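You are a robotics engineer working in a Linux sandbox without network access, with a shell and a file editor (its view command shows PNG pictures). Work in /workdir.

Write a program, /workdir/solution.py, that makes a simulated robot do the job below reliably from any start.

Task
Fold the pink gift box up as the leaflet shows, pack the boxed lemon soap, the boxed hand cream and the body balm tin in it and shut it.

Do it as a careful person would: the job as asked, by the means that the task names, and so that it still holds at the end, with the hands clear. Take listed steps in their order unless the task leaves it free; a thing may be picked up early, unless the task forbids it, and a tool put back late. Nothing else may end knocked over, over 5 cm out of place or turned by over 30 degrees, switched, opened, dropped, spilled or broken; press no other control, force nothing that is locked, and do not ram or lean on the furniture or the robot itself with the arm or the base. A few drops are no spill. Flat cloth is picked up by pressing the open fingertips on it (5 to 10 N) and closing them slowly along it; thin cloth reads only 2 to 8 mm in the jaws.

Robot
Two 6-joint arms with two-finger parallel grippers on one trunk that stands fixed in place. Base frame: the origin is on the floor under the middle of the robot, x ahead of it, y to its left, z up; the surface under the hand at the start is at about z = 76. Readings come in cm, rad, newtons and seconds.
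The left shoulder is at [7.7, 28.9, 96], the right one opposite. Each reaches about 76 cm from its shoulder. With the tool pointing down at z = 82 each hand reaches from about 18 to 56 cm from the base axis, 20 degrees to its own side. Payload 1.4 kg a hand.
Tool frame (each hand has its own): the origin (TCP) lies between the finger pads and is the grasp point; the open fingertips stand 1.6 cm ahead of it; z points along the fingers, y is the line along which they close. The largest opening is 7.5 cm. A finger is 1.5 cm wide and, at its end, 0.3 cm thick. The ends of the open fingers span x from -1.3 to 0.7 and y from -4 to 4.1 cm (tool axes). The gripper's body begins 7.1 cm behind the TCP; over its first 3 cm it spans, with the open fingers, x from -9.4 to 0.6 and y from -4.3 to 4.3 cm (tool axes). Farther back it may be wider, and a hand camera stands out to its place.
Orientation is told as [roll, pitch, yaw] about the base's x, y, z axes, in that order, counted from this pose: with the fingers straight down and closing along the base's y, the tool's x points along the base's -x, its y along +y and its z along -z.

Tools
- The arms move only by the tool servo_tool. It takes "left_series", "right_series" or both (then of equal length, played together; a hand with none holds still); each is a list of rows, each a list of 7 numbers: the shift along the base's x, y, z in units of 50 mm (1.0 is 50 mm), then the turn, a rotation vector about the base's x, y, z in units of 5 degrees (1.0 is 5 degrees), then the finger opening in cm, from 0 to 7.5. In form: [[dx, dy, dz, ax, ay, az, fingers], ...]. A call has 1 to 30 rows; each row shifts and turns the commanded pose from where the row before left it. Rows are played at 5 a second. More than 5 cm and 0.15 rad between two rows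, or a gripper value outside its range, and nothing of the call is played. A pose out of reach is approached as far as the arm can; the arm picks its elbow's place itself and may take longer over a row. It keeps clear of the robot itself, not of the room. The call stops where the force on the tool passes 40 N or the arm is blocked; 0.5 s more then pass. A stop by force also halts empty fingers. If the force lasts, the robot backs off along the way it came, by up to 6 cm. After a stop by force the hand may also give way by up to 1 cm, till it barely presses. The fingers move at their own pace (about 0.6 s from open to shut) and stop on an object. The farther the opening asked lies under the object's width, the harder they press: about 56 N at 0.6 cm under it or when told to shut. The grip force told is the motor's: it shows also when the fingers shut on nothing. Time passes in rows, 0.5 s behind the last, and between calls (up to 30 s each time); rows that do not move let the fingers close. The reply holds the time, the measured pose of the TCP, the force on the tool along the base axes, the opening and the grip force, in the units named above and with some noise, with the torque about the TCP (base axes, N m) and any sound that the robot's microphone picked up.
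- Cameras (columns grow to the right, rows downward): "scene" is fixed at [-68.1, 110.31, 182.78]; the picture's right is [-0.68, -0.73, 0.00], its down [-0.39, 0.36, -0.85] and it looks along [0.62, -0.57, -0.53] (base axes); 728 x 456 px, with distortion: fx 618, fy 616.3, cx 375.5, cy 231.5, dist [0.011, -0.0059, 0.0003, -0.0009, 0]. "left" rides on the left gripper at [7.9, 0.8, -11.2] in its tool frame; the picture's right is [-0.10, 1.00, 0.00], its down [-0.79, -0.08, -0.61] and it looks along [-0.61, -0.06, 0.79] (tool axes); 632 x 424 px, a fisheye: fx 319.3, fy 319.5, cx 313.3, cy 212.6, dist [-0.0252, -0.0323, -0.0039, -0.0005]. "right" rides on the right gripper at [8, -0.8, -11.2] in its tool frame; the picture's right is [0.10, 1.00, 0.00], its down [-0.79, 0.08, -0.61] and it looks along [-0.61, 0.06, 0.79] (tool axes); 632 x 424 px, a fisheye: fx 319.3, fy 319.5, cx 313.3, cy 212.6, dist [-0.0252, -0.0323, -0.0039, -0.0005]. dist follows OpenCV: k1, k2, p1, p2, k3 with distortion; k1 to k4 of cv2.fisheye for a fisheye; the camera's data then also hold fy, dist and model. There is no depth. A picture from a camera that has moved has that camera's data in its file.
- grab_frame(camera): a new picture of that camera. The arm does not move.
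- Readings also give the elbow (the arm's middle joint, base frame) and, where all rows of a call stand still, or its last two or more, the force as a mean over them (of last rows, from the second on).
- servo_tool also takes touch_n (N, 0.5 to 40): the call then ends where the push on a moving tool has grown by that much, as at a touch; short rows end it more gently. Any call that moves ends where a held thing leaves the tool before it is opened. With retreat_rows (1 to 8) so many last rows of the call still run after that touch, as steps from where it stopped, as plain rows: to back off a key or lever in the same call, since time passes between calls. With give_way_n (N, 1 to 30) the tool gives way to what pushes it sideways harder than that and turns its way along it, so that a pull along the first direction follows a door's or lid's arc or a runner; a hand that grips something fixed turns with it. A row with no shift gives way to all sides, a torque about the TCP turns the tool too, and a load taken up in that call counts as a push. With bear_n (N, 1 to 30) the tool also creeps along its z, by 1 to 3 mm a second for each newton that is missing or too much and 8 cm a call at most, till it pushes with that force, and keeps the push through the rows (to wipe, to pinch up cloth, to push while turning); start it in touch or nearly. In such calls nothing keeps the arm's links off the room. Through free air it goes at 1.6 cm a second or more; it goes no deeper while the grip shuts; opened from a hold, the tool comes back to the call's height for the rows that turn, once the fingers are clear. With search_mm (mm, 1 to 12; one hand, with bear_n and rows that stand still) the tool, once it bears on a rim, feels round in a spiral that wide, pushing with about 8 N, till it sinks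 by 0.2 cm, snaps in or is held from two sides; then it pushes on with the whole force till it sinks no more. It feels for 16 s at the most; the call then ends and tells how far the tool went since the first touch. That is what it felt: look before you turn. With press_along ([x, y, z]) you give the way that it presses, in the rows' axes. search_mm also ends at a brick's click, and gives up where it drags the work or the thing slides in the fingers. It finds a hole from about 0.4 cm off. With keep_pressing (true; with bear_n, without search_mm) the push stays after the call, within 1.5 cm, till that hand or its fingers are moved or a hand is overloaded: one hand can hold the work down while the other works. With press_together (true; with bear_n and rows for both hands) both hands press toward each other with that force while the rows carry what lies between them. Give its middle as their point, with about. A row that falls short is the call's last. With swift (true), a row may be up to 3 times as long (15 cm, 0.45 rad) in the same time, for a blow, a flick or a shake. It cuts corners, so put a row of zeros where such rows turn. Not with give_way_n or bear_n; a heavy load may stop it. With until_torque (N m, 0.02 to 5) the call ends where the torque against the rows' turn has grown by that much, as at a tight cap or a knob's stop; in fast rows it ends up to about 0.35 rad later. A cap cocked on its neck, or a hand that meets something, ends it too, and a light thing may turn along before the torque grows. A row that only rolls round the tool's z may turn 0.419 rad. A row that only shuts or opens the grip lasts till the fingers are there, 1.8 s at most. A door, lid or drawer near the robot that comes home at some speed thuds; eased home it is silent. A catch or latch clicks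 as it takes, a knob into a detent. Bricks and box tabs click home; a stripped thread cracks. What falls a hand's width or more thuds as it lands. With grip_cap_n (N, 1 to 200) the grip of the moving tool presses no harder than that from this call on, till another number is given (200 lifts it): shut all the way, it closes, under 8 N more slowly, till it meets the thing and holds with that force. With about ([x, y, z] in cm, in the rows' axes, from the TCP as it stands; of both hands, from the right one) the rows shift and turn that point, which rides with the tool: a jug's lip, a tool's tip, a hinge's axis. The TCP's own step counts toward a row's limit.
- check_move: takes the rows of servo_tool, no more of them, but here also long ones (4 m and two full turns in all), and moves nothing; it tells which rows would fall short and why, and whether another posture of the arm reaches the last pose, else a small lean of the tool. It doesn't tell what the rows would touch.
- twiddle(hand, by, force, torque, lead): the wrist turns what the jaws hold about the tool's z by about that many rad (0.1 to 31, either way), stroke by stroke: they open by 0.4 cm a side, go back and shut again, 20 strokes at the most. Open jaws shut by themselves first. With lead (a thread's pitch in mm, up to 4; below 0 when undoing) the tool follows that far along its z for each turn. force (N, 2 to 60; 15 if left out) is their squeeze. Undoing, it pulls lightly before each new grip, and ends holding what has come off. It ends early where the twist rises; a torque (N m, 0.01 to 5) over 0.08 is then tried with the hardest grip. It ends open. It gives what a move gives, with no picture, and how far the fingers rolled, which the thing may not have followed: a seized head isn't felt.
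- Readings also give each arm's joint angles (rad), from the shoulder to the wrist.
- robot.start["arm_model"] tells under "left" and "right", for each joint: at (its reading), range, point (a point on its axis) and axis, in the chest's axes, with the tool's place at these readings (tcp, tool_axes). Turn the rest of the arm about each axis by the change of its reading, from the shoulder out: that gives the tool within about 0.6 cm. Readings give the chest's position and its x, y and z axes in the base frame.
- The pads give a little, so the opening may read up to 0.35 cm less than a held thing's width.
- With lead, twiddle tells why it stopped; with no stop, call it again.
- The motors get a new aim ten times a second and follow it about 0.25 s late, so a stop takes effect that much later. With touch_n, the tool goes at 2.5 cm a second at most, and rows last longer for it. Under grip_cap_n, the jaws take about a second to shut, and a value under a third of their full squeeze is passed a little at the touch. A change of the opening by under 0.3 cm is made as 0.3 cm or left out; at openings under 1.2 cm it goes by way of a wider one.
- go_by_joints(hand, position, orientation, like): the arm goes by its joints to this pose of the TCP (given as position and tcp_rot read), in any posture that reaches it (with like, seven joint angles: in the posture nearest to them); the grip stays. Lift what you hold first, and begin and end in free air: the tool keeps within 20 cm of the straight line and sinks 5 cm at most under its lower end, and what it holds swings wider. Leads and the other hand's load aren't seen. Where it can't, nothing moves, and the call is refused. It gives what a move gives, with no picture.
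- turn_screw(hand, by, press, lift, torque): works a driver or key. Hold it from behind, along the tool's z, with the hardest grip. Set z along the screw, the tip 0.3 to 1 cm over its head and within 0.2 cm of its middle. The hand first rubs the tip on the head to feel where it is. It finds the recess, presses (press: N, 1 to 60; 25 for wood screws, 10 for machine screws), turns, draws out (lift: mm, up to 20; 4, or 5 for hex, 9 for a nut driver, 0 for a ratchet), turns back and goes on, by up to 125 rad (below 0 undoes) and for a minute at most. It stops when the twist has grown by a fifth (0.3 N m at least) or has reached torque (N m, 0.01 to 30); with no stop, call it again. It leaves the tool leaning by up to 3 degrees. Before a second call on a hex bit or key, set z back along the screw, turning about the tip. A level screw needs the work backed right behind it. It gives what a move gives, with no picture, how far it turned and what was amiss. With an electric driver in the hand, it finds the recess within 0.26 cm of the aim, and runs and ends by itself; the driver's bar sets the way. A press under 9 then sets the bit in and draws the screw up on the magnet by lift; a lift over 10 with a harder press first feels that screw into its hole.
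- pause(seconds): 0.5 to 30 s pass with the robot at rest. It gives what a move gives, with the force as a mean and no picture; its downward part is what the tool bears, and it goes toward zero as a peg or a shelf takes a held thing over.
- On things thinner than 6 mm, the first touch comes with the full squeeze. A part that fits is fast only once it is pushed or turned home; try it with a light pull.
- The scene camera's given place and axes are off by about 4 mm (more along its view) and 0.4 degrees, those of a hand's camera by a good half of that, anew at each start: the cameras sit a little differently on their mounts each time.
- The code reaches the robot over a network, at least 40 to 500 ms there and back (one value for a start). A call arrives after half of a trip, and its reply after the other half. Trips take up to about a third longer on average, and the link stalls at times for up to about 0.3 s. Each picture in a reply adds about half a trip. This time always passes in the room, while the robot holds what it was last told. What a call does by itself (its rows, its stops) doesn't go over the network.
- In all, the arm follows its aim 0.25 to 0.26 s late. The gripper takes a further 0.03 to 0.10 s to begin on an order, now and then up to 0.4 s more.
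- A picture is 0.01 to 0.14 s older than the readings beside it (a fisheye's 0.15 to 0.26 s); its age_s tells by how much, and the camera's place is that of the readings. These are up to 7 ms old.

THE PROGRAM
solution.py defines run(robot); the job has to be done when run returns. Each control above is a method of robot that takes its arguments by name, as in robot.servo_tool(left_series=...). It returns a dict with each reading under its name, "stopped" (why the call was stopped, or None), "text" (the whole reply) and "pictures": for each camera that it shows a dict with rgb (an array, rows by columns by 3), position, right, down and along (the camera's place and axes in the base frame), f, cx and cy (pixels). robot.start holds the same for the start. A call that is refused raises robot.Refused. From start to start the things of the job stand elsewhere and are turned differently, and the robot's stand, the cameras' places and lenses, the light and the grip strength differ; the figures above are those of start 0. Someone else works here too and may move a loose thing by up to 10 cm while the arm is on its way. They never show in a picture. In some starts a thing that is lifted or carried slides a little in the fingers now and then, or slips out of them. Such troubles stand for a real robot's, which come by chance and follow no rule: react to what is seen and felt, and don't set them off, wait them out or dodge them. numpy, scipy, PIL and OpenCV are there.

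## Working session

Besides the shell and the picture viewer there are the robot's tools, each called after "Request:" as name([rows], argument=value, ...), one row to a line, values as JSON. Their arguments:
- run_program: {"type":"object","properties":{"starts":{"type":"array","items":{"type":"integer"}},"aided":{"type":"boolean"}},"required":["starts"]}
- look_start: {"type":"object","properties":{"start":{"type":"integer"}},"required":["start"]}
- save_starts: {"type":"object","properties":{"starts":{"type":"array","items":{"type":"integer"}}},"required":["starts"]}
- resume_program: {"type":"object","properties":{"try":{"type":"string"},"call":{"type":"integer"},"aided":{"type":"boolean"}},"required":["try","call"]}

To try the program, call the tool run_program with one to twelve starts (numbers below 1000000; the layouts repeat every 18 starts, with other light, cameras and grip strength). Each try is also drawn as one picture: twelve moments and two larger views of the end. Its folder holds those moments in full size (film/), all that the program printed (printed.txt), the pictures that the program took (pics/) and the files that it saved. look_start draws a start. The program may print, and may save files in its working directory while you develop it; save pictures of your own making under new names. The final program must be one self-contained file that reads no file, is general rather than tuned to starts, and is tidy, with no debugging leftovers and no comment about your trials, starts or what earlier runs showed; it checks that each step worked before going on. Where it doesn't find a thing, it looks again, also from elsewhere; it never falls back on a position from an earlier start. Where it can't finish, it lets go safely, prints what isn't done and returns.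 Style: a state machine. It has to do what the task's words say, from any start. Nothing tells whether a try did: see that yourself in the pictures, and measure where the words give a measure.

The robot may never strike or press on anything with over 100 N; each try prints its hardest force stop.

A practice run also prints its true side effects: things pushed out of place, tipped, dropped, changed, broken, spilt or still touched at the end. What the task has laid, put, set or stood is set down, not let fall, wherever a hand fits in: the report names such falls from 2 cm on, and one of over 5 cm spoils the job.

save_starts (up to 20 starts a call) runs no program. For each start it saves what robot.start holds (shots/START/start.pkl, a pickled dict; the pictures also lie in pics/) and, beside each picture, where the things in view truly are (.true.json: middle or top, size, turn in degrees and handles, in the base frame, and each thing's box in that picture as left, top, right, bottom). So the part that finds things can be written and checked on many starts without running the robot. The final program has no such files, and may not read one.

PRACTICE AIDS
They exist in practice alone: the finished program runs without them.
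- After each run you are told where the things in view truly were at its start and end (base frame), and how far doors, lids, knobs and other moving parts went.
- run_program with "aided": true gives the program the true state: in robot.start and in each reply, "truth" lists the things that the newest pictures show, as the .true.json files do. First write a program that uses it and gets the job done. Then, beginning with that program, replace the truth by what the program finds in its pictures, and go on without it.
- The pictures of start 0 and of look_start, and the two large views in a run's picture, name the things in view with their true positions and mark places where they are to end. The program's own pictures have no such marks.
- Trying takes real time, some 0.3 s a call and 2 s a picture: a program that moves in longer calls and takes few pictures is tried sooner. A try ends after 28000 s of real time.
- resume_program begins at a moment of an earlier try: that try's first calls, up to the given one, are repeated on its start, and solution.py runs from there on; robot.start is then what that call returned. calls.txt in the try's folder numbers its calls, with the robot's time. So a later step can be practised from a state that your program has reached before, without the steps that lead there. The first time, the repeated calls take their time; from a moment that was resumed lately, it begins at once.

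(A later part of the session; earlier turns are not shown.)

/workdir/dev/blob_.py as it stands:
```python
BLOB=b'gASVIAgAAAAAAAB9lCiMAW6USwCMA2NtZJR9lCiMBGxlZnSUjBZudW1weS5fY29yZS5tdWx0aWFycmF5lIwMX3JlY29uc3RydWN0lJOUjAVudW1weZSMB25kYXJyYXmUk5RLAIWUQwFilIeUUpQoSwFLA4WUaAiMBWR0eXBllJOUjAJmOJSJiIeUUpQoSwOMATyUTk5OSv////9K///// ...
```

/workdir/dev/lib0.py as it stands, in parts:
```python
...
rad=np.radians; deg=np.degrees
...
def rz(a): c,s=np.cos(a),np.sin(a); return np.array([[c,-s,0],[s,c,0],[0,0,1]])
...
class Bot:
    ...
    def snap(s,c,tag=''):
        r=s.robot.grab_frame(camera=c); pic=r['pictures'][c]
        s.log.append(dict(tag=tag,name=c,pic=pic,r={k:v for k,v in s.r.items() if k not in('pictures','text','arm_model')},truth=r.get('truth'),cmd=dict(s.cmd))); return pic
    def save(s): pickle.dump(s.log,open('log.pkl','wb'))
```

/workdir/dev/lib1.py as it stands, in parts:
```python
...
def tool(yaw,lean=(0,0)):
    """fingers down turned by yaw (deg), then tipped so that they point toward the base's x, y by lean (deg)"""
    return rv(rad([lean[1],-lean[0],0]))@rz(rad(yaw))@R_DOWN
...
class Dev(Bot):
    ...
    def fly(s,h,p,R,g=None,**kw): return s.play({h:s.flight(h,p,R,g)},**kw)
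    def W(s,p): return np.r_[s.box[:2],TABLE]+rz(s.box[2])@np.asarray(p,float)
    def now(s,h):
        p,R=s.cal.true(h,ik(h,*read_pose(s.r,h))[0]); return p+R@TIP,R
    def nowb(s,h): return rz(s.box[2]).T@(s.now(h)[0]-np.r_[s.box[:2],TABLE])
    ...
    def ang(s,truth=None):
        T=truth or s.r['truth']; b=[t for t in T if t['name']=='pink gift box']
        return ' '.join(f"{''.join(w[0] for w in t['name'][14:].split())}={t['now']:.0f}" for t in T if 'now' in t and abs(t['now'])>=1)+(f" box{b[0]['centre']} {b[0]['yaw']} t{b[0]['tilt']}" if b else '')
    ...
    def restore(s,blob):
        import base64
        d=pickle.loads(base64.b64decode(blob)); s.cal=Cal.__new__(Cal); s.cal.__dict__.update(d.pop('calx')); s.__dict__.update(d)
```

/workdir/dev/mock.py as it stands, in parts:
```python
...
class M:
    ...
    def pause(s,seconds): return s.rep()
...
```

```bash
cd /workdir; ls; ls dev runs
```

```text
__pycache__
dev
pics
runs
shots
solution.py
start0
tab.py
dev:
blob.py
blob_.py
e1.py
e2.py
e3.py
e4.py
fing.py
fit0.py
fit1.py
fit2.py
fit3.py
kin.py
lib0.py
lib1.py
mk.sh
mock.py
util.py

runs:
002_start4
003_start5
004_start5
005_start5
006_start5
007_start5
008_start5
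009_start5
010_start5
011_start5
```

```bash
cd /workdir/dev; cat lib0.py; cat lib1.py
```

```text
import numpy as np, cv2, pickle, time
from scipy.spatial.transform import Rotation as Rot
from scipy.optimize import least_squares
np.set_printoptions(precision=2,suppress=True,linewidth=200)
R_DOWN=np.diag([-1.,1,-1])
HANDS=('left','right')
SIDE={'left':1.,'right':-1.}
LIM=np.array([[-2.583,3.019],[-1.536,2.059],[0.035,3.054],[-1.536,1.536],[0.035,3.107],[-2.059,2.059]])
rad=np.radians; deg=np.degrees
def unit(v):
    v=np.asarray(v,float); return v/np.linalg.norm(v)
def rv(v):
    return cv2.Rodrigues(np.asarray(v,float))[0]
def logr(R): return Rot.from_matrix(R).as_rotvec()
def rx(a): c,s=np.cos(a),np.sin(a); return np.array([[1,0,0],[0,c,-s],[0,s,c]])
def ry(a): c,s=np.cos(a),np.sin(a); return np.array([[c,0,s],[0,1,0],[-s,0,c]])
def rz(a): c,s=np.cos(a),np.sin(a); return np.array([[c,-s,0],[s,c,0],[0,0,1]])
def wrap(a): return (a+np.pi)%(2*np.pi)-np.pi
L1,L2,A2=26.4,np.hypot(24.5,6.),np.arctan2(6.,24.5)
def fk(h,q,full=False):
    s=SIDE[h]
    Ra=rz(-s*q[0]); b=np.array([6.,30*s,96.])
    p1=b+Ra@[2.,0,0]; Rb=Ra@ry(q[1]); p2=p1+Rb@[0,0,L1]
    Rc=Rb@ry(q[2]-np.pi/2); p3=p2+Rc@[24.5,0,6.]
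    Rd=Rc@ry(q[3]-np.pi/2); p4=p3+Rd@[0,0,-7.4]
    Re=Rd@rx(s*(q[4]-np.pi/2)); Rf=Re@rz(s*q[5])
    p=p4+Rf@[-4.4,0,-16.63]
    if full: return p,Rf@R_DOWN,np.array([b,p1,p2,p3,p4,p4]),np.array([[0,0,-s],Ra[:,1],Ra[:,1],Ra[:,1],s*Rd[:,0],s*Re[:,2]])
    return p,Rf@R_DOWN
def ik(h,p,R):
    """joint angles and the margin (rad) to the nearest limit; negative when out of reach"""
    s=SIDE[h]; W=p-16.63*R[:,2]-4.4*R[:,0]
    az=np.arctan2(W[1]-30*s,W[0]-6.); Ra=rz(az); z=Ra.T@R[:,2]
    t5=np.arcsin(np.clip(z[1],-1,1)); phi=np.arctan2(-z[0],-z[2])
    r=np.hypot(W[0]-6.,W[1]-30*s)-2+7.4*np.sin(phi); hgt=W[2]-96+7.4*np.cos(phi)
    d=np.hypot(r,hgt); c=(d*d-L1*L1-L2*L2)/(2*L1*L2); bend=np.arccos(np.clip(c,-1,1))
    q2=np.arctan2(r,hgt)-np.arctan2(L2*np.sin(bend),L1+L2*np.cos(bend)); q3=bend+A2
    q4=wrap(phi+np.pi-q2-q3)
    M=(Ra@ry(phi)@rx(t5)).T@R@R_DOWN
    q=np.array([-s*az,q2,q3,q4,np.pi/2+s*t5,s*np.arctan2(M[1,0],M[0,0])])
    m=min((q-LIM[:,0]).min(),(LIM[:,1]-q).min(),(L1+L2-d)*0.1)
    return q,m
def read_pose(r,h):
    return np.array(r[h+'_position'],float), Rot.from_euler('xyz',r[h+'_tcp_rot']).as_matrix()@R_DOWN
def read_q(r,h): return np.array(r[h+'_joint angles'])[[0,1,3,4,5,6]]
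def project(cam,P,pos=None,Rc=None):
    if Rc is None: Rc=np.array([cam['right'],cam['down'],cam['along']]).T; pos=np.array(cam['position'])
    X=(np.asarray(P,float)-pos)@Rc; k=cam['dist']
    if cam['model']=='fisheye':
        r=np.maximum(np.hypot(X[...,0],X[...,1]),1e-9); t=np.arctan2(r,X[...,2]); t2=np.minimum(t,1.25)**2
        g=t*(1+t2*(k[0]+t2*(k[1]+t2*(k[2]+t2*k[3]))))/r; x,y=X[...,0]*g,X[...,1]*g
    else:
        a,b=X[...,0]/X[...,2],X[...,1]/X[...,2]; r2=np.minimum(a*a+b*b,2.); g=1+r2*(k[0]+r2*(k[1]+r2*k[4]))
        x=a*g+2*k[2]*a*b+k[3]*(r2+2*a*a); y=b*g+k[2]*(r2+2*b*b)+2*k[3]*a*b
    return np.stack([cam['cx']+cam['f']*x,cam['cy']+cam['fy']*y],-1)
class Bot:
    def __init__(s,robot):
        s.robot=robot; s.r=robot.start; s.log=[]; s.n=0
        s.cmd={h:read_pose(s.r,h) for h in HANDS}; s.g={h:round(s.r[h+'_grip_width'],1) for h in HANDS}
    def play(s,paths,**kw):
        """paths: hand -> list of (p,R,g) poses, one a row"""
        n=max(len(v) for v in paths.values())
        for i in range(0,n,30):
            args={}
            for h,path in paths.items():
                rows=[]
                for k in range(i,min(n,i+30)):
                    p,R,g=path[min(k,len(path)-1)]; p0,R0=s.cmd[h]
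                    rows.append([*map(float,(p-p0)/5),*map(float,deg(logr(R@R0.T))/5),float(g)]); s.cmd[h]=(p,R); s.g[h]=g
                args[h+'_series']=rows
            s.r=s.robot.servo_tool(**args,**kw)
            for l in s.r['text'].split('\n'):
                if not l.startswith(('left_','right_','time','chest','left joints','right joints')): print('TEXT',l)
            for h in paths:
                e=read_pose(s.r,h)[0]-s.cmd[h][0]
                if np.linalg.norm(e)>4.5: print('OFF',h,e)
            if s.r['stopped']:
                print('STOP',s.r['stopped'])
                for h in paths: s.cmd[h]=read_pose(s.r,h)
                break
        return s.r
    def line(s,h,p,R=None,g=None,v=3.,w=0.12,start=None,n=1):
        p0,R0=start or s.cmd[h]; p=np.asarray(p,float); R=R0 if R is None else R; g=s.g[h] if g is None else g
        a=logr(R@R0.T); n=max(n,int(np.ceil(max(np.linalg.norm(p-p0)/v,np.linalg.norm(a)/w))))
        return [(p0+(p-p0)*k/n,rv(a*k/n)@R0,g) for k in range(1,n+1)]
    def move(s,h,p,R=None,g=None,v=3.,w=0.12,**kw):
        return s.play({h:s.line(h,p,R,g,v,w)},**kw)
    def snap(s,c,tag=''):
        r=s.robot.grab_frame(camera=c); pic=r['pictures'][c]
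        s.log.append(dict(tag=tag,name=c,pic=pic,r={k:v for k,v in s.r.items() if k not in('pictures','text','arm_model')},truth=r.get('truth'),cmd=dict(s.cmd))); return pic
    def save(s): pickle.dump(s.log,open('log.pkl','wb'))
from scipy.ndimage import map_coordinates
TABLE=76.0; TH=0.27
def mirror(half):
    half=np.array(half,float); return np.vstack([half,half[::-1]*[-1,1]])
HALF=[(3.2,-19.38),(3.3,-19.68),(6.6,-19.68),(6.7,-19.38),(8.63,-19.38),(8.9,-14.45),(9.5,-14.28),(13.1,-14.28),(14.12,-12.2),(14.12,-8.35),(14.29,-8.3),(14.29,8.3),(14.12,8.35),(14.09,12.2),(13.1,14.27),(9.5,14.27),(8.9,14.4),(10.33,15.15),(11.85,16.87),(13,19.2),(13,27.78),(8.7,29.43),(8.7,30.03),(8.24,30.03),(7.03,34.3)]
OUTLINE=mirror(HALF)
def samples(poly,step=0.5):
    P=[];N=[]
    for i in range(len(poly)):
        a,b=poly[i],poly[(i+1)%len(poly)]; L=np.linalg.norm(b-a)
        if L<1.2: continue
        n=max(1,int((L-0.6)/step)); t=(0.3+(L-0.6)*(np.arange(n)+0.5)/n)/L; d=(b-a)/L
        P+=list(a+t[:,None]*(b-a)); N+=[[d[1],-d[0]]]*n
    return np.c_[P,np.full(len(P),TH)],np.c_[N,np.zeros(len(P))]
OUT_P,OUT_N=samples(OUTLINE)
def chan(rgb):
    f=rgb.astype(np.float32); c=f[...,0]-f[...,1]; s=f.sum(2)+10
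    return c,(c/s>0.055)&((f[...,2]-f[...,1])/s>-0.045)&(s>130),s/3
def cam_pose(pic): return np.array(pic['position']),np.array([pic['right'],pic['down'],pic['along']]).T
def fit_flat(pic,pos,Rc,rng=(30,20,12,8,5,3,3)):
    """camera pose in the box frame"""
    c,pink,v=chan(pic['rgb']); H,W=c.shape; pk=pink.astype(np.float32); Pw,Nw=OUT_P,OUT_N
    for r in rng:
        uv=project(pic,Pw,pos,Rc); t=project(pic,Pw+0.05*np.cross([0,0,1],Nw),pos,Rc)-uv; n=np.c_[t[:,1],-t[:,0]]; n/=np.linalg.norm(n,axis=1)[:,None]
        n*=np.sign(((project(pic,Pw+0.05*Nw,pos,Rc)-uv)*n).sum(1))[:,None]
        k=np.arange(-r-4,r+4.01,0.5); S=uv[:,None]+k[None,:,None]*n[:,None]
        g=lambda m:map_coordinates(m,[S[...,1],S[...,0]],order=1,cval=0)
        C=g(c);K=g(pk);V=g(v); obs=[];idx=[]
        for i in range(len(Pw)):
            if not(4<uv[i,0]<W-4 and 4<uv[i,1]<H-4): continue
            j=np.nonzero((K[i,8:-9]>=0.5)&(K[i,9:-8]<0.5))[0]+8
            j=[a for a in j if K[i,a-8:a].mean()>0.7 and K[i,a+2:a+9].mean()<0.2 and V[i,a+8]>0.75*V[i,a-6]]
            if not j: continue
            a=min(j,key=lambda a:abs(k[a])); hi,lo=C[i,a-7:a-4].mean(),C[i,a+5:a+8].mean()
            if hi-lo<10: continue
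            obs.append(uv[i]+(k[a-4]-0.25+0.5*np.clip((C[i,a-4:a+5]-lo)/(hi-lo),0,1).sum())*n[i]); idx.append(i)
        if len(idx)<30: return None
        obs=np.array(obs); nn=n[idx]; Pi=Pw[idx]
        f=lambda x:((project(pic,Pi,pos+x[:3],rv(x[3:])@Rc)-obs)*nn).sum(1)
        s=least_squares(lambda x:np.r_[f(x),x[:3]*0.3,x[3:]*3],np.zeros(6),loss='cauchy',f_scale=max(0.7,r/4))
        pos=pos+s.x[:3]; Rc=rv(s.x[3:])@Rc
    res=f(s.x)
    return pos,Rc,np.median(np.abs(res)),len(res),np.linalg.inv(s.jac.T@s.jac)
def grav(h,q):
    p,R,P,Z=fk(h,q,True)
    com=np.array([(P[1]+P[2])/2,(P[2]+P[3])/2,(P[3]+P[4])/2,P[4]+3*R[:,2],P[4]+8*R[:,2]+R[:,0]]); m=np.array([1.4,1.0,0.45,0.4,0.65])*0.0981
    g=np.zeros(6)
    for i in range(1,6):
        d=m[i-1:]@(com[i-1:]-P[i]); g[i]=-d[1]*Z[i,0]+d[0]*Z[i,1]
    return g
CAL_MEAN=np.r_[np.zeros(6),rad([0,0.05,0.08,0.5,0.5,0.5]),np.zeros(6)]
CAL_SD=np.r_[rad([2,2,2,3,3,3]),rad([1e-3,0.05,0.1,0.4,0.4,0.3]),0.2,0.2,0.25,rad([.25,.25,.25])]
def finger_edges(w):
    P=[];T=[];N=[]
    for sg in (1,-1):
        for a,b,n,t in [((.667,.27,1.53),(.854,.66,-1.5),(0,1,0),np.linspace(.1,1,10)),((-.544,0,1.53),(-2.78,0,-1.5),(-1,0,0),np.linspace(.08,1,10)),((.667,0,1.53),(.667,.27,1.53),(0,0,1),np.array([.35,.5,.65])),((.667,0,1.53),(-.544,0,1.53),(0,0,1),np.array([.3,.5,.7]))]:
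            a=np.array(a);b=np.array(b); m=np.array([1,sg,1]); P+=list((a+t[:,None]*(b-a)+[0,w/2,0])*m); T+=[unit(b-a)*m]*len(t); N+=[np.array(n)*m]*len(t)
    return np.array(P),np.array(T),np.array(N)
MOUNT_SD=np.r_[.22,.2,.25,rad([.22,.22,.22])]
def fit_mount(pics,t0,R0,w=7.5):
    P,T,N=finger_edges(w); x=np.zeros(6); gray=[p['rgb'].astype(np.float32).mean(2) for p in pics]; pic=pics[0]
    for r in (20,14,9,6,4,4):
        t,R=t0+x[:3],rv(x[3:])@R0; uv=project(pic,P,t,R); d=project(pic,P+0.05*T,t,R)-uv; n=np.c_[d[:,1],-d[:,0]]; n/=np.linalg.norm(n,axis=1)[:,None]
        n*=np.sign(((project(pic,P+0.05*N,t,R)-uv)*n).sum(1))[:,None]
        k=np.arange(-r,r+.01,0.25); S=uv[:,None]+k[None,:,None]*n[:,None]; V=np.mean([map_coordinates(g,[S[...,1],S[...,0]],order=1) for g in gray],0)
        G=np.maximum(V[:,4:]-V[:,:-4],0); kk=k[2:-2]; j=G.argmax(1); wt=G**2*(np.abs(kk[None]-kk[j][:,None])<1.6); obs=uv+((wt*kk).sum(1)/(wt.sum(1)+1e-6))[:,None]*n
        s=least_squares(lambda x:np.r_[((project(pic,P,t0+x[:3],rv(x[3:])@R0)-obs)*n).sum(1)/0.3,x/MOUNT_SD],x,loss='soft_l1',x_scale=MOUNT_SD); x=s.x
    return x,np.linalg.inv(s.jac.T@s.jac),np.median(np.abs(s.fun))*0.3
class Cal:
    def __init__(s,st):
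        s.x={h:CAL_MEAN.copy() for h in HANDS}; s.mount={}; s.seen={}
        for h in HANDS:
            p,R=read_pose(st,h); pos,Rc=cam_pose(st['pictures'][h]); U,_,V=np.linalg.svd(R.T@Rc); s.mount[h]=(R.T@(pos-p),U@V)
    def q_of(s,h,pic):
        pos,Rc=cam_pose(pic); U,_,V=np.linalg.svd(Rc); R=U@V@s.mount[h][1].T; return ik(h,pos-R@s.mount[h][0],R)[0]
    def true(s,h,q,x=None,g=None):
        x=s.x[h] if x is None else x; return fk(h,q+x[:6]+x[6:12]*(grav(h,q) if g is None else g))
    def cam(s,h,q,x=None,g=None):
        x=s.x[h] if x is None else x; p,R=s.true(h,q,x,g); return p+R@(s.mount[h][0]+x[12:15]),R@rv(x[15:18])@s.mount[h][1]
    def to_read(s,h,p,R):
        q,m=ik(h,p,R); x=s.x[h]; q=q-x[:6]-x[6:12]*grav(h,q); return fk(h,q)
    def solve(s,obs,box):
        G=[grav(o[0],o[1]) for o in obs]; Wt=[np.linalg.inv(np.linalg.cholesky(o[4]*1.0+np.diag(np.r_[[0.1]*3,[rad(0.25)]*3]**2))) for o in obs]
        def f(z):
            X={'left':z[:18],'right':z[18:36]}; Rb=rz(z[38]); c=np.r_[z[36:38],TABLE]; r=[((X[h]-CAL_MEAN)/CAL_SD)[:12] for h in HANDS]+[s.seen[h][1]@(X[h][12:]-s.seen[h][0]) for h in HANDS]
            for (h,q,pos,Rc,_),g,w in zip(obs,G,Wt):
                p,R=s.cam(h,q,X[h],g); r.append(w@np.r_[Rb.T@(p-c)-pos,cv2.Rodrigues(Rb.T@R@Rc.T)[0].ravel()])
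            return np.concatenate(r)
        z=least_squares(f,np.r_[s.x['left'],s.x['right'],box],x_scale=np.r_[CAL_SD,CAL_SD,1,1,.02],loss='soft_l1',f_scale=2.,max_nfev=15)
        s.x={'left':z.x[:18],'right':z.x[18:36]}; print('cal rms',z.fun[36:].std(),z.x[36:38],deg(z.x[38]))
        for h in HANDS: print(h,deg(s.x[h][:12]),s.x[h][12:15],deg(s.x[h][15:]))
        return z.x[36:]
def tool(yaw,lean=(0,0)):
    """fingers down turned by yaw (deg), then tipped so that they point toward the base's x, y by lean (deg)"""
    return rv(rad([lean[1],-lean[0],0]))@rz(rad(yaw))@R_DOWN
TIP=np.array([0,0,1.66])
class Dev(Bot):
    def setup(s):
        s.cal=Cal(s.robot.start); b=[t for t in s.robot.start['truth'] if t['name']=='pink gift box'][0]; s.box=np.r_[b['centre'][:2],rad(b['yaw'])]
        obs=[]; c=s.box[:2]
        for h in HANDS:
            o='right' if h=='left' else 'left'; sd=SIDE[h]; pics=[]
            s.fly(o,[28,SIDE[o]*22,96],R_DOWN)
            for x,y,z,yaw,lean in [(33,6,92,0,(8,0)),(33,4,84,-70,(0,-10)),(40,6,86,-20,(30,0)),(31,6,82,30,(-5,-25)),(35,10,88,-100,(10,-35)),(32,8,81,-45,(-10,5)),(26,8,86,-100,(0,-5))]:
                s.fly(h,[x,c[1]-4+sd*(y+2),z],tool(sd*yaw,(lean[0],sd*lean[1]))); pic=s.snap(h,'cal'); pics.append(pic)
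                if len(pics)==1:
                    p,R=read_pose(s.r,h); pos,Rc=cam_pose(pic); U,_,V=np.linalg.svd(R.T@Rc); s.cal.mount[h]=(R.T@(pos-p),U@V)
                q=s.cal.q_of(h,pic); p,R=s.cal.cam(h,q); Rb=rz(s.box[2]); F=fit_flat(pic,Rb.T@(p-np.r_[c,TABLE]),Rb.T@R)
                if F and F[2]<0.6: obs.append((h,q,F[0],F[1],F[4]))
                else: print('bad fit',h,F and F[2:4])
            x,C,e=fit_mount(pics,*s.cal.mount[h]); s.cal.seen[h]=(x,np.linalg.inv(np.linalg.cholesky(C))); s.cal.x[h][12:]=x; print('mount',x[:3],deg(x[3:]),e)
        s.fly(h,[28,sd*22,96],R_DOWN)
        s.box=s.cal.solve(obs,s.box)
    def flight(s,h,p,R,g=None,v=4.,w=0.14):
        """free move: straight where that stays in reach, else by the joints"""
        p=np.asarray(p,float); g=s.g[h] if g is None else g
        end=s.cal.to_read(h,p-R@TIP,R); q1,m=ik(h,*end)
        if m<0.01: print('REACH',h,p,deg(q1),m); raise RuntimeError('reach')
        path=s.line(h,*end,g,v,w); q0,m0=ik(h,*s.cmd[h])
        Q=[ik(h,a,b) for a,b,_ in path]
        if min(m for _,m in Q)>min(0.02,m0-1e-3) and np.abs(np.diff([q0]+[q for q,_ in Q],axis=0)).max()<0.35: return path
        for n in range(len(path),200):
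            path=[(*fk(h,q0+(q1-q0)*k/n),g) for k in range(n+1)]
            if all(np.linalg.norm(a[0]-b[0])<=v and np.linalg.norm(logr(a[1]@b[1].T))<=w for a,b in zip(path,path[1:])): return path[1:]
    def fly(s,h,p,R,g=None,**kw): return s.play({h:s.flight(h,p,R,g)},**kw)
    def W(s,p): return np.r_[s.box[:2],TABLE]+rz(s.box[2])@np.asarray(p,float)
    def now(s,h):
        p,R=s.cal.true(h,ik(h,*read_pose(s.r,h))[0]); return p+R@TIP,R
    def nowb(s,h): return rz(s.box[2]).T@(s.now(h)[0]-np.r_[s.box[:2],TABLE])
    def aim(s,h):
        p,R=s.cal.true(h,ik(h,*s.cmd[h])[0]); return p+R@TIP,R
    def path(s,h,way,v=3.,w=0.12):
        """way: (tip,R,g) true poses"""
        out=[]; a=s.aim(h); g=s.g[h]
        for p,R,g2 in way:
            R=a[1] if R is None else R; g=g if g2 is None else g2
            for pp,RR,_ in s.line(h,p,R,g,v,w,start=a):
                if ik(h,pp-RR@TIP,RR)[1]<0.0: print('REACH',h,pp,ik(h,pp-RR@TIP,RR))
                out.append((*s.cal.to_read(h,pp-RR@TIP,RR),g))
            a=(np.asarray(p,float),R)
        return out
    def go(s,h,p,R=None,g=None,v=3.,w=0.12,**kw): return s.play({h:s.path(h,[(p,R,g)],v,w)},**kw)
    def ang(s,truth=None):
        T=truth or s.r['truth']; b=[t for t in T if t['name']=='pink gift box']
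        return ' '.join(f"{''.join(w[0] for w in t['name'][14:].split())}={t['now']:.0f}" for t in T if 'now' in t and abs(t['now'])>=1)+(f" box{b[0]['centre']} {b[0]['yaw']} t{b[0]['tilt']}" if b else '')
    def say(s,h,tag=''): print(tag,h[0],'tip',s.nowb(h),'F',rz(s.box[2]).T@s.r[h+'_contact_force'],'g',s.r[h+'_grip_width'],s.ang())
    def keep(s,name='state'): pickle.dump({k:v for k,v in s.__dict__.items() if k not in('robot','log','r','cal')}|{'calx':s.cal.__dict__},open(name+'.pkl','wb'))
    def restore(s,blob):
        import base64
        d=pickle.loads(base64.b64decode(blob)); s.cal=Cal.__new__(Cal); s.cal.__dict__.update(d.pop('calx')); s.__dict__.update(d)
```

```bash
cd /workdir/dev; cat e4.py; cat util.py; cat blob.py mock.py mk.sh; ls ../start0/pics ../runs/011_start5
```

```text
import re
def probe(B,h,p,R,step,n=24,g=7.5):
    p0,R0=B.cmd[h]; rows=[]; cur=(p0,R0)
    P=[(np.array([32.,SIDE[h]*18,90]),R)]+[(p+step*k,R) for k in range(n)]
    for a,b in P:
        rows.append([*map(float,(a-cur[0])/5),*map(float,deg(logr(b@cur[1].T))/5),g]); cur=(a,b)
    t=B.robot.check_move(**{h+'_series':rows})['text']; m=re.search(r'rows? (\d+)',t)
    return (int(m.group(1))-2 if m else None),t
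def run(robot):
    B=Dev(robot); B.restore(BLOB); W=B.W; y0=deg(B.box[2])-180
    B.fly('right',[30,-35,92],R_DOWN)
    first=True
    for name,R,off,g in [(f'yaw-90 lean{l}',tool(-90,(l,0)),-3.75,7.5) for l in (0,10,20,30)]+[(f'yaw-90 shut lean{l}',tool(-90,(l,0)),0,0) for l in (0,20)]+[(f'yaw0 lean{l}',tool(0,(l,0)),0,0) for l in (-20,0,10,20)]+[(f'yaw{y} lean10',tool(y,(10,0)),-3.75,7.5) for y in (-60,-120)]+[('yaw-90 l10 sidelean',tool(-90,(10,-40)),-3.75,7.5)]:
        out=[]
        for z in (76,79,82,86):
            tip=np.array([26,4,z]); k,t=probe(B,'left',tip-R@[0,off,1.66],R,np.array([-0.6,0,0]),g=g); out.append(None if k is None else round(26-0.6*(k-1),1))
            if first: print(t); first=False
        print(name,out)
    # hand to hand
    for nr,Rr in (('r yaw90',tool(90)),('r yaw0',tool(0)),('r yaw90 lean30',tool(90,(0,30)))):
        B.fly('right',[33,-6,80],Rr,0)
        for nl,R,g in (('l yaw0 shut',tool(0),0),('l yaw0 open',tool(0),7.5),('l yaw-90',tool(-90),7.5),('l yaw-90 lean30',tool(-90,(0,-30)),7.5),('l yaw0 lean30',tool(0,(0,-30)),0)):
            k,t=probe(B,'left',np.array([33,19,80])-R@TIP,R,np.array([0,-1.,0]),n=28,g=g); print(nr,nl,None if k is None else 25-(k-1))
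    Rr=tool(y0+90,(0,35))
    B.fly('right',W([0,6,5]),Rr,0); B.go('right',W([0,6,1]),v=1)
    B.go('right',W([0,6,-2]),v=0.5)
    Rl=tool(y0,(0,-20)); d=Rl[:,1]*3.75
    def say(t): p,R=B.now('left'); print(t,B.nowb('left')+rz(B.box[2]).T@R[:,1]*3.75,rz(B.box[2]).T@B.r['left_contact_force'],B.ang()[:-30])
    def go(y,z,v=0.5): B.go('left',W([0,y,z])-d,v=v); say((y,z))
    B.fly('left',W([0,-21,3])-d,Rl,7.5)
    go(-20.5,-0.7); go(-16,-0.5); go(-16,3,1); go(-15,4); B.snap('left'); go(-14,3); go(-13,2.5); go(-11,2.5); B.snap('left')
    for y in (-10,-9,-8,-7,-6):
        go(y,2.5); go(-14,2.5,1.5)
    B.r=robot.pause(seconds=20); say('wait')
    B.snap('left'); B.snap('right'); B.snap('scene')
    B.save()
from lib0 import *
import json,glob,os
def box_pose(truth):
    T={t['name']:t for t in truth}; b=T['pink gift box']; return np.array(b['centre']),rad(b['yaw'])
def lastrun(): return sorted(glob.glob('/workdir/runs/*'))[-1]
def load(n):
    d=glob.glob(f'/workdir/runs/{n:03d}_*')[0]; return pickle.load(open(d+'/log.pkl','rb'))
def tile(ims,cols,path='/tmp/a.png',scale=1):
    ims=[cv2.resize(i,None,fx=scale,fy=scale,interpolation=cv2.INTER_AREA if scale<1 else cv2.INTER_CUBIC) for i in ims]
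    h=max(i.shape[0] for i in ims); w=max(i.shape[1] for i in ims); rows=-(-len(ims)//cols)
    o=np.zeros((rows*h,cols*w,3),np.uint8)
    for k,i in enumerate(ims): o[k//cols*h:k//cols*h+i.shape[0],k%cols*w:k%cols*w+i.shape[1]]=i
    cv2.imwrite(path,o[...,::-1])
exec(open('/workdir/dev/lib1.py').read())
def dev_state(n,name='state'):
    import base64
    d=glob.glob(f'/workdir/runs/{n:03d}_*')[0]; B=Dev.__new__(Dev); B.restore(base64.b64encode(open(f'{d}/{name}.pkl','rb').read())); return B
def tip_from_pic(B,e,box=None):
    h=e['name']; box=B.box if box is None else box; q=B.cal.q_of(h,e['pic']); p,R=B.cal.cam(h,q); Rb=rz(box[2]); c=np.r_[box[:2],TABLE]
    F=fit_flat(e['pic'],Rb.T@(p-c),Rb.T@R,(12,8,5,3,3)); x=B.cal.x[h]
    Rt=F[1]@(rv(x[15:18])@B.cal.mount[h][1]).T; pt=F[0]-Rt@(B.cal.mount[h][0]+x[12:15])
    p2,R2=B.cal.true(h,q)
    return pt+Rt@TIP,Rt,Rb.T@(p2+R2@TIP-c),Rb.T@R2,F[2:4]
import sys,glob,base64
d=glob.glob(f'/workdir/runs/{int(sys.argv[1]):03d}_*')[0]; n=sys.argv[2] if len(sys.argv)>2 else 'state'
open('/workdir/dev/blob_.py','w').write(f"BLOB={base64.b64encode(open(f'{d}/{n}.pkl','rb').read())!r}\n")
"""dry run of a resumed experiment: perfect arm, checks row limits and reach"""
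import sys,runpy,pickle,base64,os,numpy as np
from scipy.spatial.transform import Rotation as Rot
os.chdir('/tmp'); G=runpy.run_path('/workdir/solution.py'); G=G['run'].__globals__
class M:
    class Refused(Exception): pass
    def __init__(s):
        d=pickle.loads(base64.b64decode(G['BLOB'])); s.c=dict(d['cmd']); s.g=dict(d['g']); s.n=0; s.start=s.rep()
    def rep(s):
        r={'stopped':None,'text':'time','time':0,'truth':[],'pictures':{}}
        for h,(p,R) in s.c.items():
            r[h+'_position']=list(p); r[h+'_tcp_rot']=list(Rot.from_matrix(R@G['R_DOWN']).as_euler('xyz')); r[h+'_contact_force']=np.zeros(3); r[h+'_grip_width']=s.g[h]; r[h+'_gripper_force']=0; r[h+'_moment']=np.zeros(3)
            r[h+'_joint angles']=list(np.insert(G['ik'](h,p,R)[0],2,0))
        return r
    def servo_tool(s,**k):
        s.n+=1
        for h in ('left','right'):
            for row in k.get(h+'_series',[]):
                row=np.array(row); assert np.linalg.norm(row[:3])<=1.0001 and np.linalg.norm(row[3:6])*5<=8.6,row
                p,R=s.c[h]; s.c[h]=(p+5*row[:3],Rot.from_rotvec(np.radians(5*row[3:6])).as_matrix()@R); s.g[h]=row[6]
                q,m=G['ik'](h,*s.c[h])
                if m<0.005: print('!!MOCK reach',s.n,h,s.c[h][0],np.degrees(q),m,file=sys.stderr)
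        return s.rep()
    def check_move(s,**k): return {'text':'ok'}
    def pause(s,seconds): return s.rep()
    def grab_frame(s,camera): return {'pictures':{camera:None},'truth':[]}
m=M(); so=sys.stdout; sys.stdout=open('/tmp/mock.out','w')
try: G['run'](m)
finally: sys.stdout.flush(); sys.stdout=so; os.system('grep REACH /tmp/mock.out | head -5')
print('mock ok',m.n,'calls')
#!/bin/bash
cd /workdir/dev; cat "$@" > ../solution.py; python3 -m py_compile ../solution.py && echo built
../runs/011_start5:
calls.txt
film
film.png
log.pkl
pics
printed.txt
solution.py

../start0/pics:
000_left.json
000_left.png
000_right.json
000_right.png
000_scene.json
000_scene.png
```

View /workdir/start0/pics/000_scene.png

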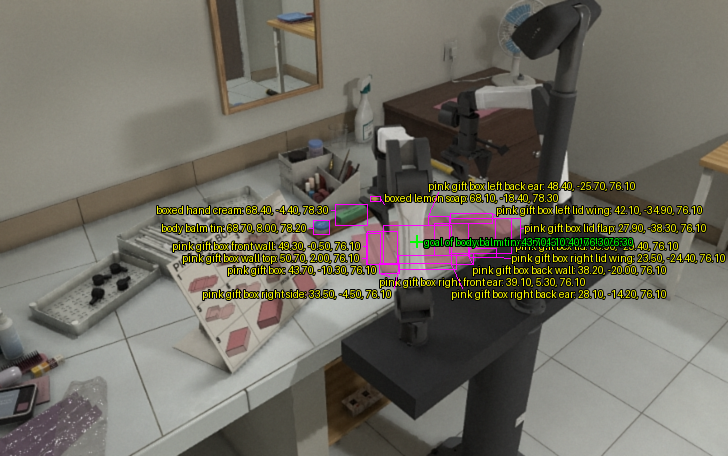

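```bash
cd /workdir/dev; cat > e5.py <<'EOF'
def run(robot):
    B=Dev(robot); B.restore(BLOB); W=B.W; y0=deg(B.box[2])-180
    Rr=tool(y0+90,(0,20))
    B.fly('right',W([0,6,5]),Rr,0); B.go('right',W([0,6,1]),v=1)
    B.go('right',W([0,6,-2.5]),v=0.5)
    Rl=tool(y0,(0,-15)); d=Rl[:,1]*3.75
    def say(t): p,R=B.now('left'); print(t,(B.nowb('left')+rz(B.box[2]).T@R[:,1]*3.75)[1:],(rz(B.box[2]).T@B.r['left_contact_force'])[1:],B.ang()[:-30])
    def go(y,z,v=0.5): B.go('left',W([0,y,z])-d,v=v); say(np.array([y,z]))
    B.fly('left',W([0,-21,3])-d,Rl,7.5)
    go(-20.5,-0.7); go(-15,-0.5)
    F=11
    for a in (10,20,30,40,50,60,70):
        a=rad(a); go(-14.1-5.3*np.cos(a)+F*np.cos(a)/3.2+2*np.sin(a)/3.2,5.3*np.sin(a)-F*np.sin(a)/7+3*np.cos(a)/7+0.4,0.7)
    B.snap('left'); B.snap('scene')
    go(-20,7,2); say('free')
    B.r=robot.pause(seconds=10); say('wait')
    B.save()
EOF
./mk.sh lib0.py lib1.py blob_.py e5.py && python3 mock.py
```

```text
built
mock ok 14 calls
```

Request:
resume_program(try="007_start5", call=31, aided=true)

```text
start 5: the program ran to its end; ended at 89 s after 17 calls; force stops 0; side effects: gb box is still touched; picture: runs/012_start5/film.png
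truly, at the start (base frame, cm): pink gift box middle [35.7, -5.3, 76.1], turned -178.0 degrees; boxed lemon soap middle [58.9, 0.0, 78.3], turned -98.0 degrees; pink gift box inside top [35.7, -5.4, 76.3], turned -178.0 degrees; boxed hand cream middle [56.5, -13.8, 78.3], turned -98.0 degrees; body balm tin middle [54.4, -26.2, 78.2], turned -100.0 degrees; pink gift box right front ear middle [23.5, 5.5, 76.1], turned to -0.0 degrees (shut 90.0, open 0.0); pink gift box back wall middle [36.2, -16.5, 76.1], turned to -0.0 degrees (shut 90.0, open 0.0); pink gift box lid middle [36.6, -27.2, 76.1], turned to 0.0 degrees (shut 90.0, open 0.0); pink gift box front wall middle [35.2, 6.0, 76.1], turned to -0.0 degrees (shut 90.0, open 0.0); pink gift box wall top middle [35.1, 8.8, 76.1], turned to -0.0 degrees (shut 90.0, open 0.0); pink gift box right side middle [24.0, -5.8, 76.1], turned to 0.0 degrees (shut 90.0, open 0.0); pink gift box right lid wing middle [26.0, -28.0, 76.1], turned to 0.0 degrees (shut 90.0, open 0.0); pink gift box right back ear middle [24.5, -16.9, 76.1], turned to 0.0 degrees (shut 90.0, open 0.0); pink gift box inner wall middle [35.0, 11.7, 76.1], turned to -0.0 degrees (shut 90.0, open 0.0); pink gift box left lid wing middle [47.3, -27.0, 76.1], turned to 0.0 degrees (shut 90.0, open 0.0); pink gift box left back ear middle [47.9, -15.9, 76.1], turned to 0.0 degrees (shut 90.0, open 0.0)
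truly, at the end (base frame, cm): pink gift box middle [35.7, -5.3, 76.1], turned -177.0 degrees; boxed lemon soap middle [58.9, 0.0, 78.3], turned -98.0 degrees; pink gift box inside top [35.7, -5.4, 76.3], turned -177.0 degrees; boxed hand cream middle [56.5, -13.8, 78.3], turned -98.0 degrees; body balm tin middle [54.4, -26.2, 78.2], turned -100.0 degrees; pink gift box back wall middle [36.2, -16.5, 76.1], turned to 0.1 degrees (shut 90.0, open 0.0); pink gift box inner wall middle [35.0, 11.7, 76.2], turned to -0.1 degrees (shut 90.0, open 0.0); pink gift box wall top middle [35.1, 8.8, 76.2], turned to -0.2 degrees (shut 90.0, open 0.0); pink gift box front wall middle [35.2, 6.0, 76.2], turned to 0.1 degrees (shut 90.0, open 0.0); pink gift box left back ear middle [47.9, -15.9, 76.2], turned to 0.1 degrees (shut 90.0, open 0.0); pink gift box right back ear middle [24.5, -16.9, 76.2], turned to 0.1 degrees (shut 90.0, open 0.0); pink gift box left side middle [47.4, -4.7, 76.2], turned to 0.1 degrees (shut 90.0, open 0.0); pink gift box right side middle [24.0, -5.8, 76.2], turned to 0.1 degrees (shut 90.0, open 0.0); pink gift box lid middle [36.7, -27.2, 76.2], turned to -0.1 degrees (shut 90.0, open 0.0); pink gift box left front ear middle [46.9, 6.5, 76.2], turned to -0.0 degrees (shut 90.0, open 0.0); pink gift box right front ear middle [23.5, 5.5, 76.2], turned to -0.0 degrees (shut 90.0, open 0.0)
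truly, parts that move: pink gift box right front ear turns from 90 (shut) to 0 (open) degrees: -0 at the start, -0 to -0 on the way, -0 at the end; pink gift box back wall turns from 90 (shut) to 0 (open) degrees: -0 at the start, -0 to 0.1 on the way, 0.1 at the end; pink gift box lid turns from 90 (shut) to 0 (open) degrees: 0 at the start, -0.1 to 0 on the way, -0.1 at the end; pink gift box front wall turns from 90 (shut) to 0 (open) degrees: -0 at the start, -0 to 10 on the way, 0.1 at the end; pink gift box wall top turns from 90 (shut) to 0 (open) degrees: -0 at the start, -0.2 to 9.1 on the way, -0.2 at the end; pink gift box right side turns from 90 (shut) to 0 (open) degrees: 0 at the start, 0 to 0.1 on the way, 0.1 at the end; pink gift box right lid wing turns from 90 (shut) to 0 (open) degrees: 0 at the start, 0 to 0 on the way, 0 at the end; pink gift box right back ear turns from 90 (shut) to 0 (open) degrees: 0 at the start, 0 to 0.1 on the way, 0.1 at the end
[-20.5  -0.7] [-20.62  -0.14] [-0.51  5.1 ]  b
[-15.   -0.5] [-18.76  -0.12] [-8.97  3.2 ]  b
[-15.83   1.47] [-18.86   0.57] [-3.27 -1.7 ] fw=2 b
[-15.64   2.08] [-18.8    1.09] [-4.67 -1.2 ] iw=2 wt=2 fw=4 b
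[-15.4    2.64] [-18.73   1.67] [-4.64 -1.  ] iw=3 wt=4 fw=6 b
[-15.13   3.12] [-18.62   2.11] [-5.89 -0.7 ] iw=4 wt=5 fw=7 b
[-14.82   3.53] [-18.44   2.61] [-7.13 -0.3 ] iw=6 wt=7 fw=8 b
[-14.49   3.84] [-18.34   2.92] [-5.95 -0.1 ] iw=7 wt=8 fw=8 b
[-14.15   4.05] [-18.16   3.34] [-7.87  0.  ] iw=8 wt=9 fw=10 b
[-20   7] [-19.99   6.68] [ 0.52 -1.2 ]  b
free [-19.99   6.68] [ 0.52 -1.2 ]  b
wait [-20.06   6.67] [0.89 0.4 ]  b
```

```bash
cd /workdir/dev; cat > e6.py <<'EOF'
def run(robot):
    B=Dev(robot); B.restore(BLOB); W=B.W; y0=deg(B.box[2])-180
    Rr=tool(y0+90,(0,20))
    B.fly('right',W([0,6,5]),Rr,0); B.go('right',W([0,6,1]),v=1)
    B.go('right',W([0,6,-2.5]),v=0.5)
    def say(t): p,R=B.now('left'); print(t,(B.nowb('left')+rz(B.box[2]).T@R[:,1]*3.75)[1:],(rz(B.box[2]).T@B.r['left_contact_force'])[1:],B.ang()[:-30])
    def go(y,z,th,v=0.5,p=False):
        R=tool(y0,(0,-th)); B.go('left',W([0,y,z])-R[:,1]*3.75,R,v=v)
        if p: say(np.array([y,z,th]))
    Rl=tool(y0,(0,-15)); B.fly('left',W([0,-21,3])-Rl[:,1]*3.75,Rl,7.5)
    for th,zp in ((3,-1),(3,-4),(8,-4),(14,-4)):
        go(-21,3,th,2); go(-20.5,-0.5,th); go(-17.5,-0.5,th,p=True); go(-17.5,zp,th,1,p=True); go(-16,zp,th); go(-16,1.0,th+5,1); go(-16,2.2,35,p=True); go(-14,2.2,45,p=True);go(-12,2.2,45,p=True); go(-21,3,15,2)
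    B.save()
EOF
./mk.sh lib0.py lib1.py blob_.py e6.py && python3 mock.py
```

```text
built
mock ok 44 calls
```

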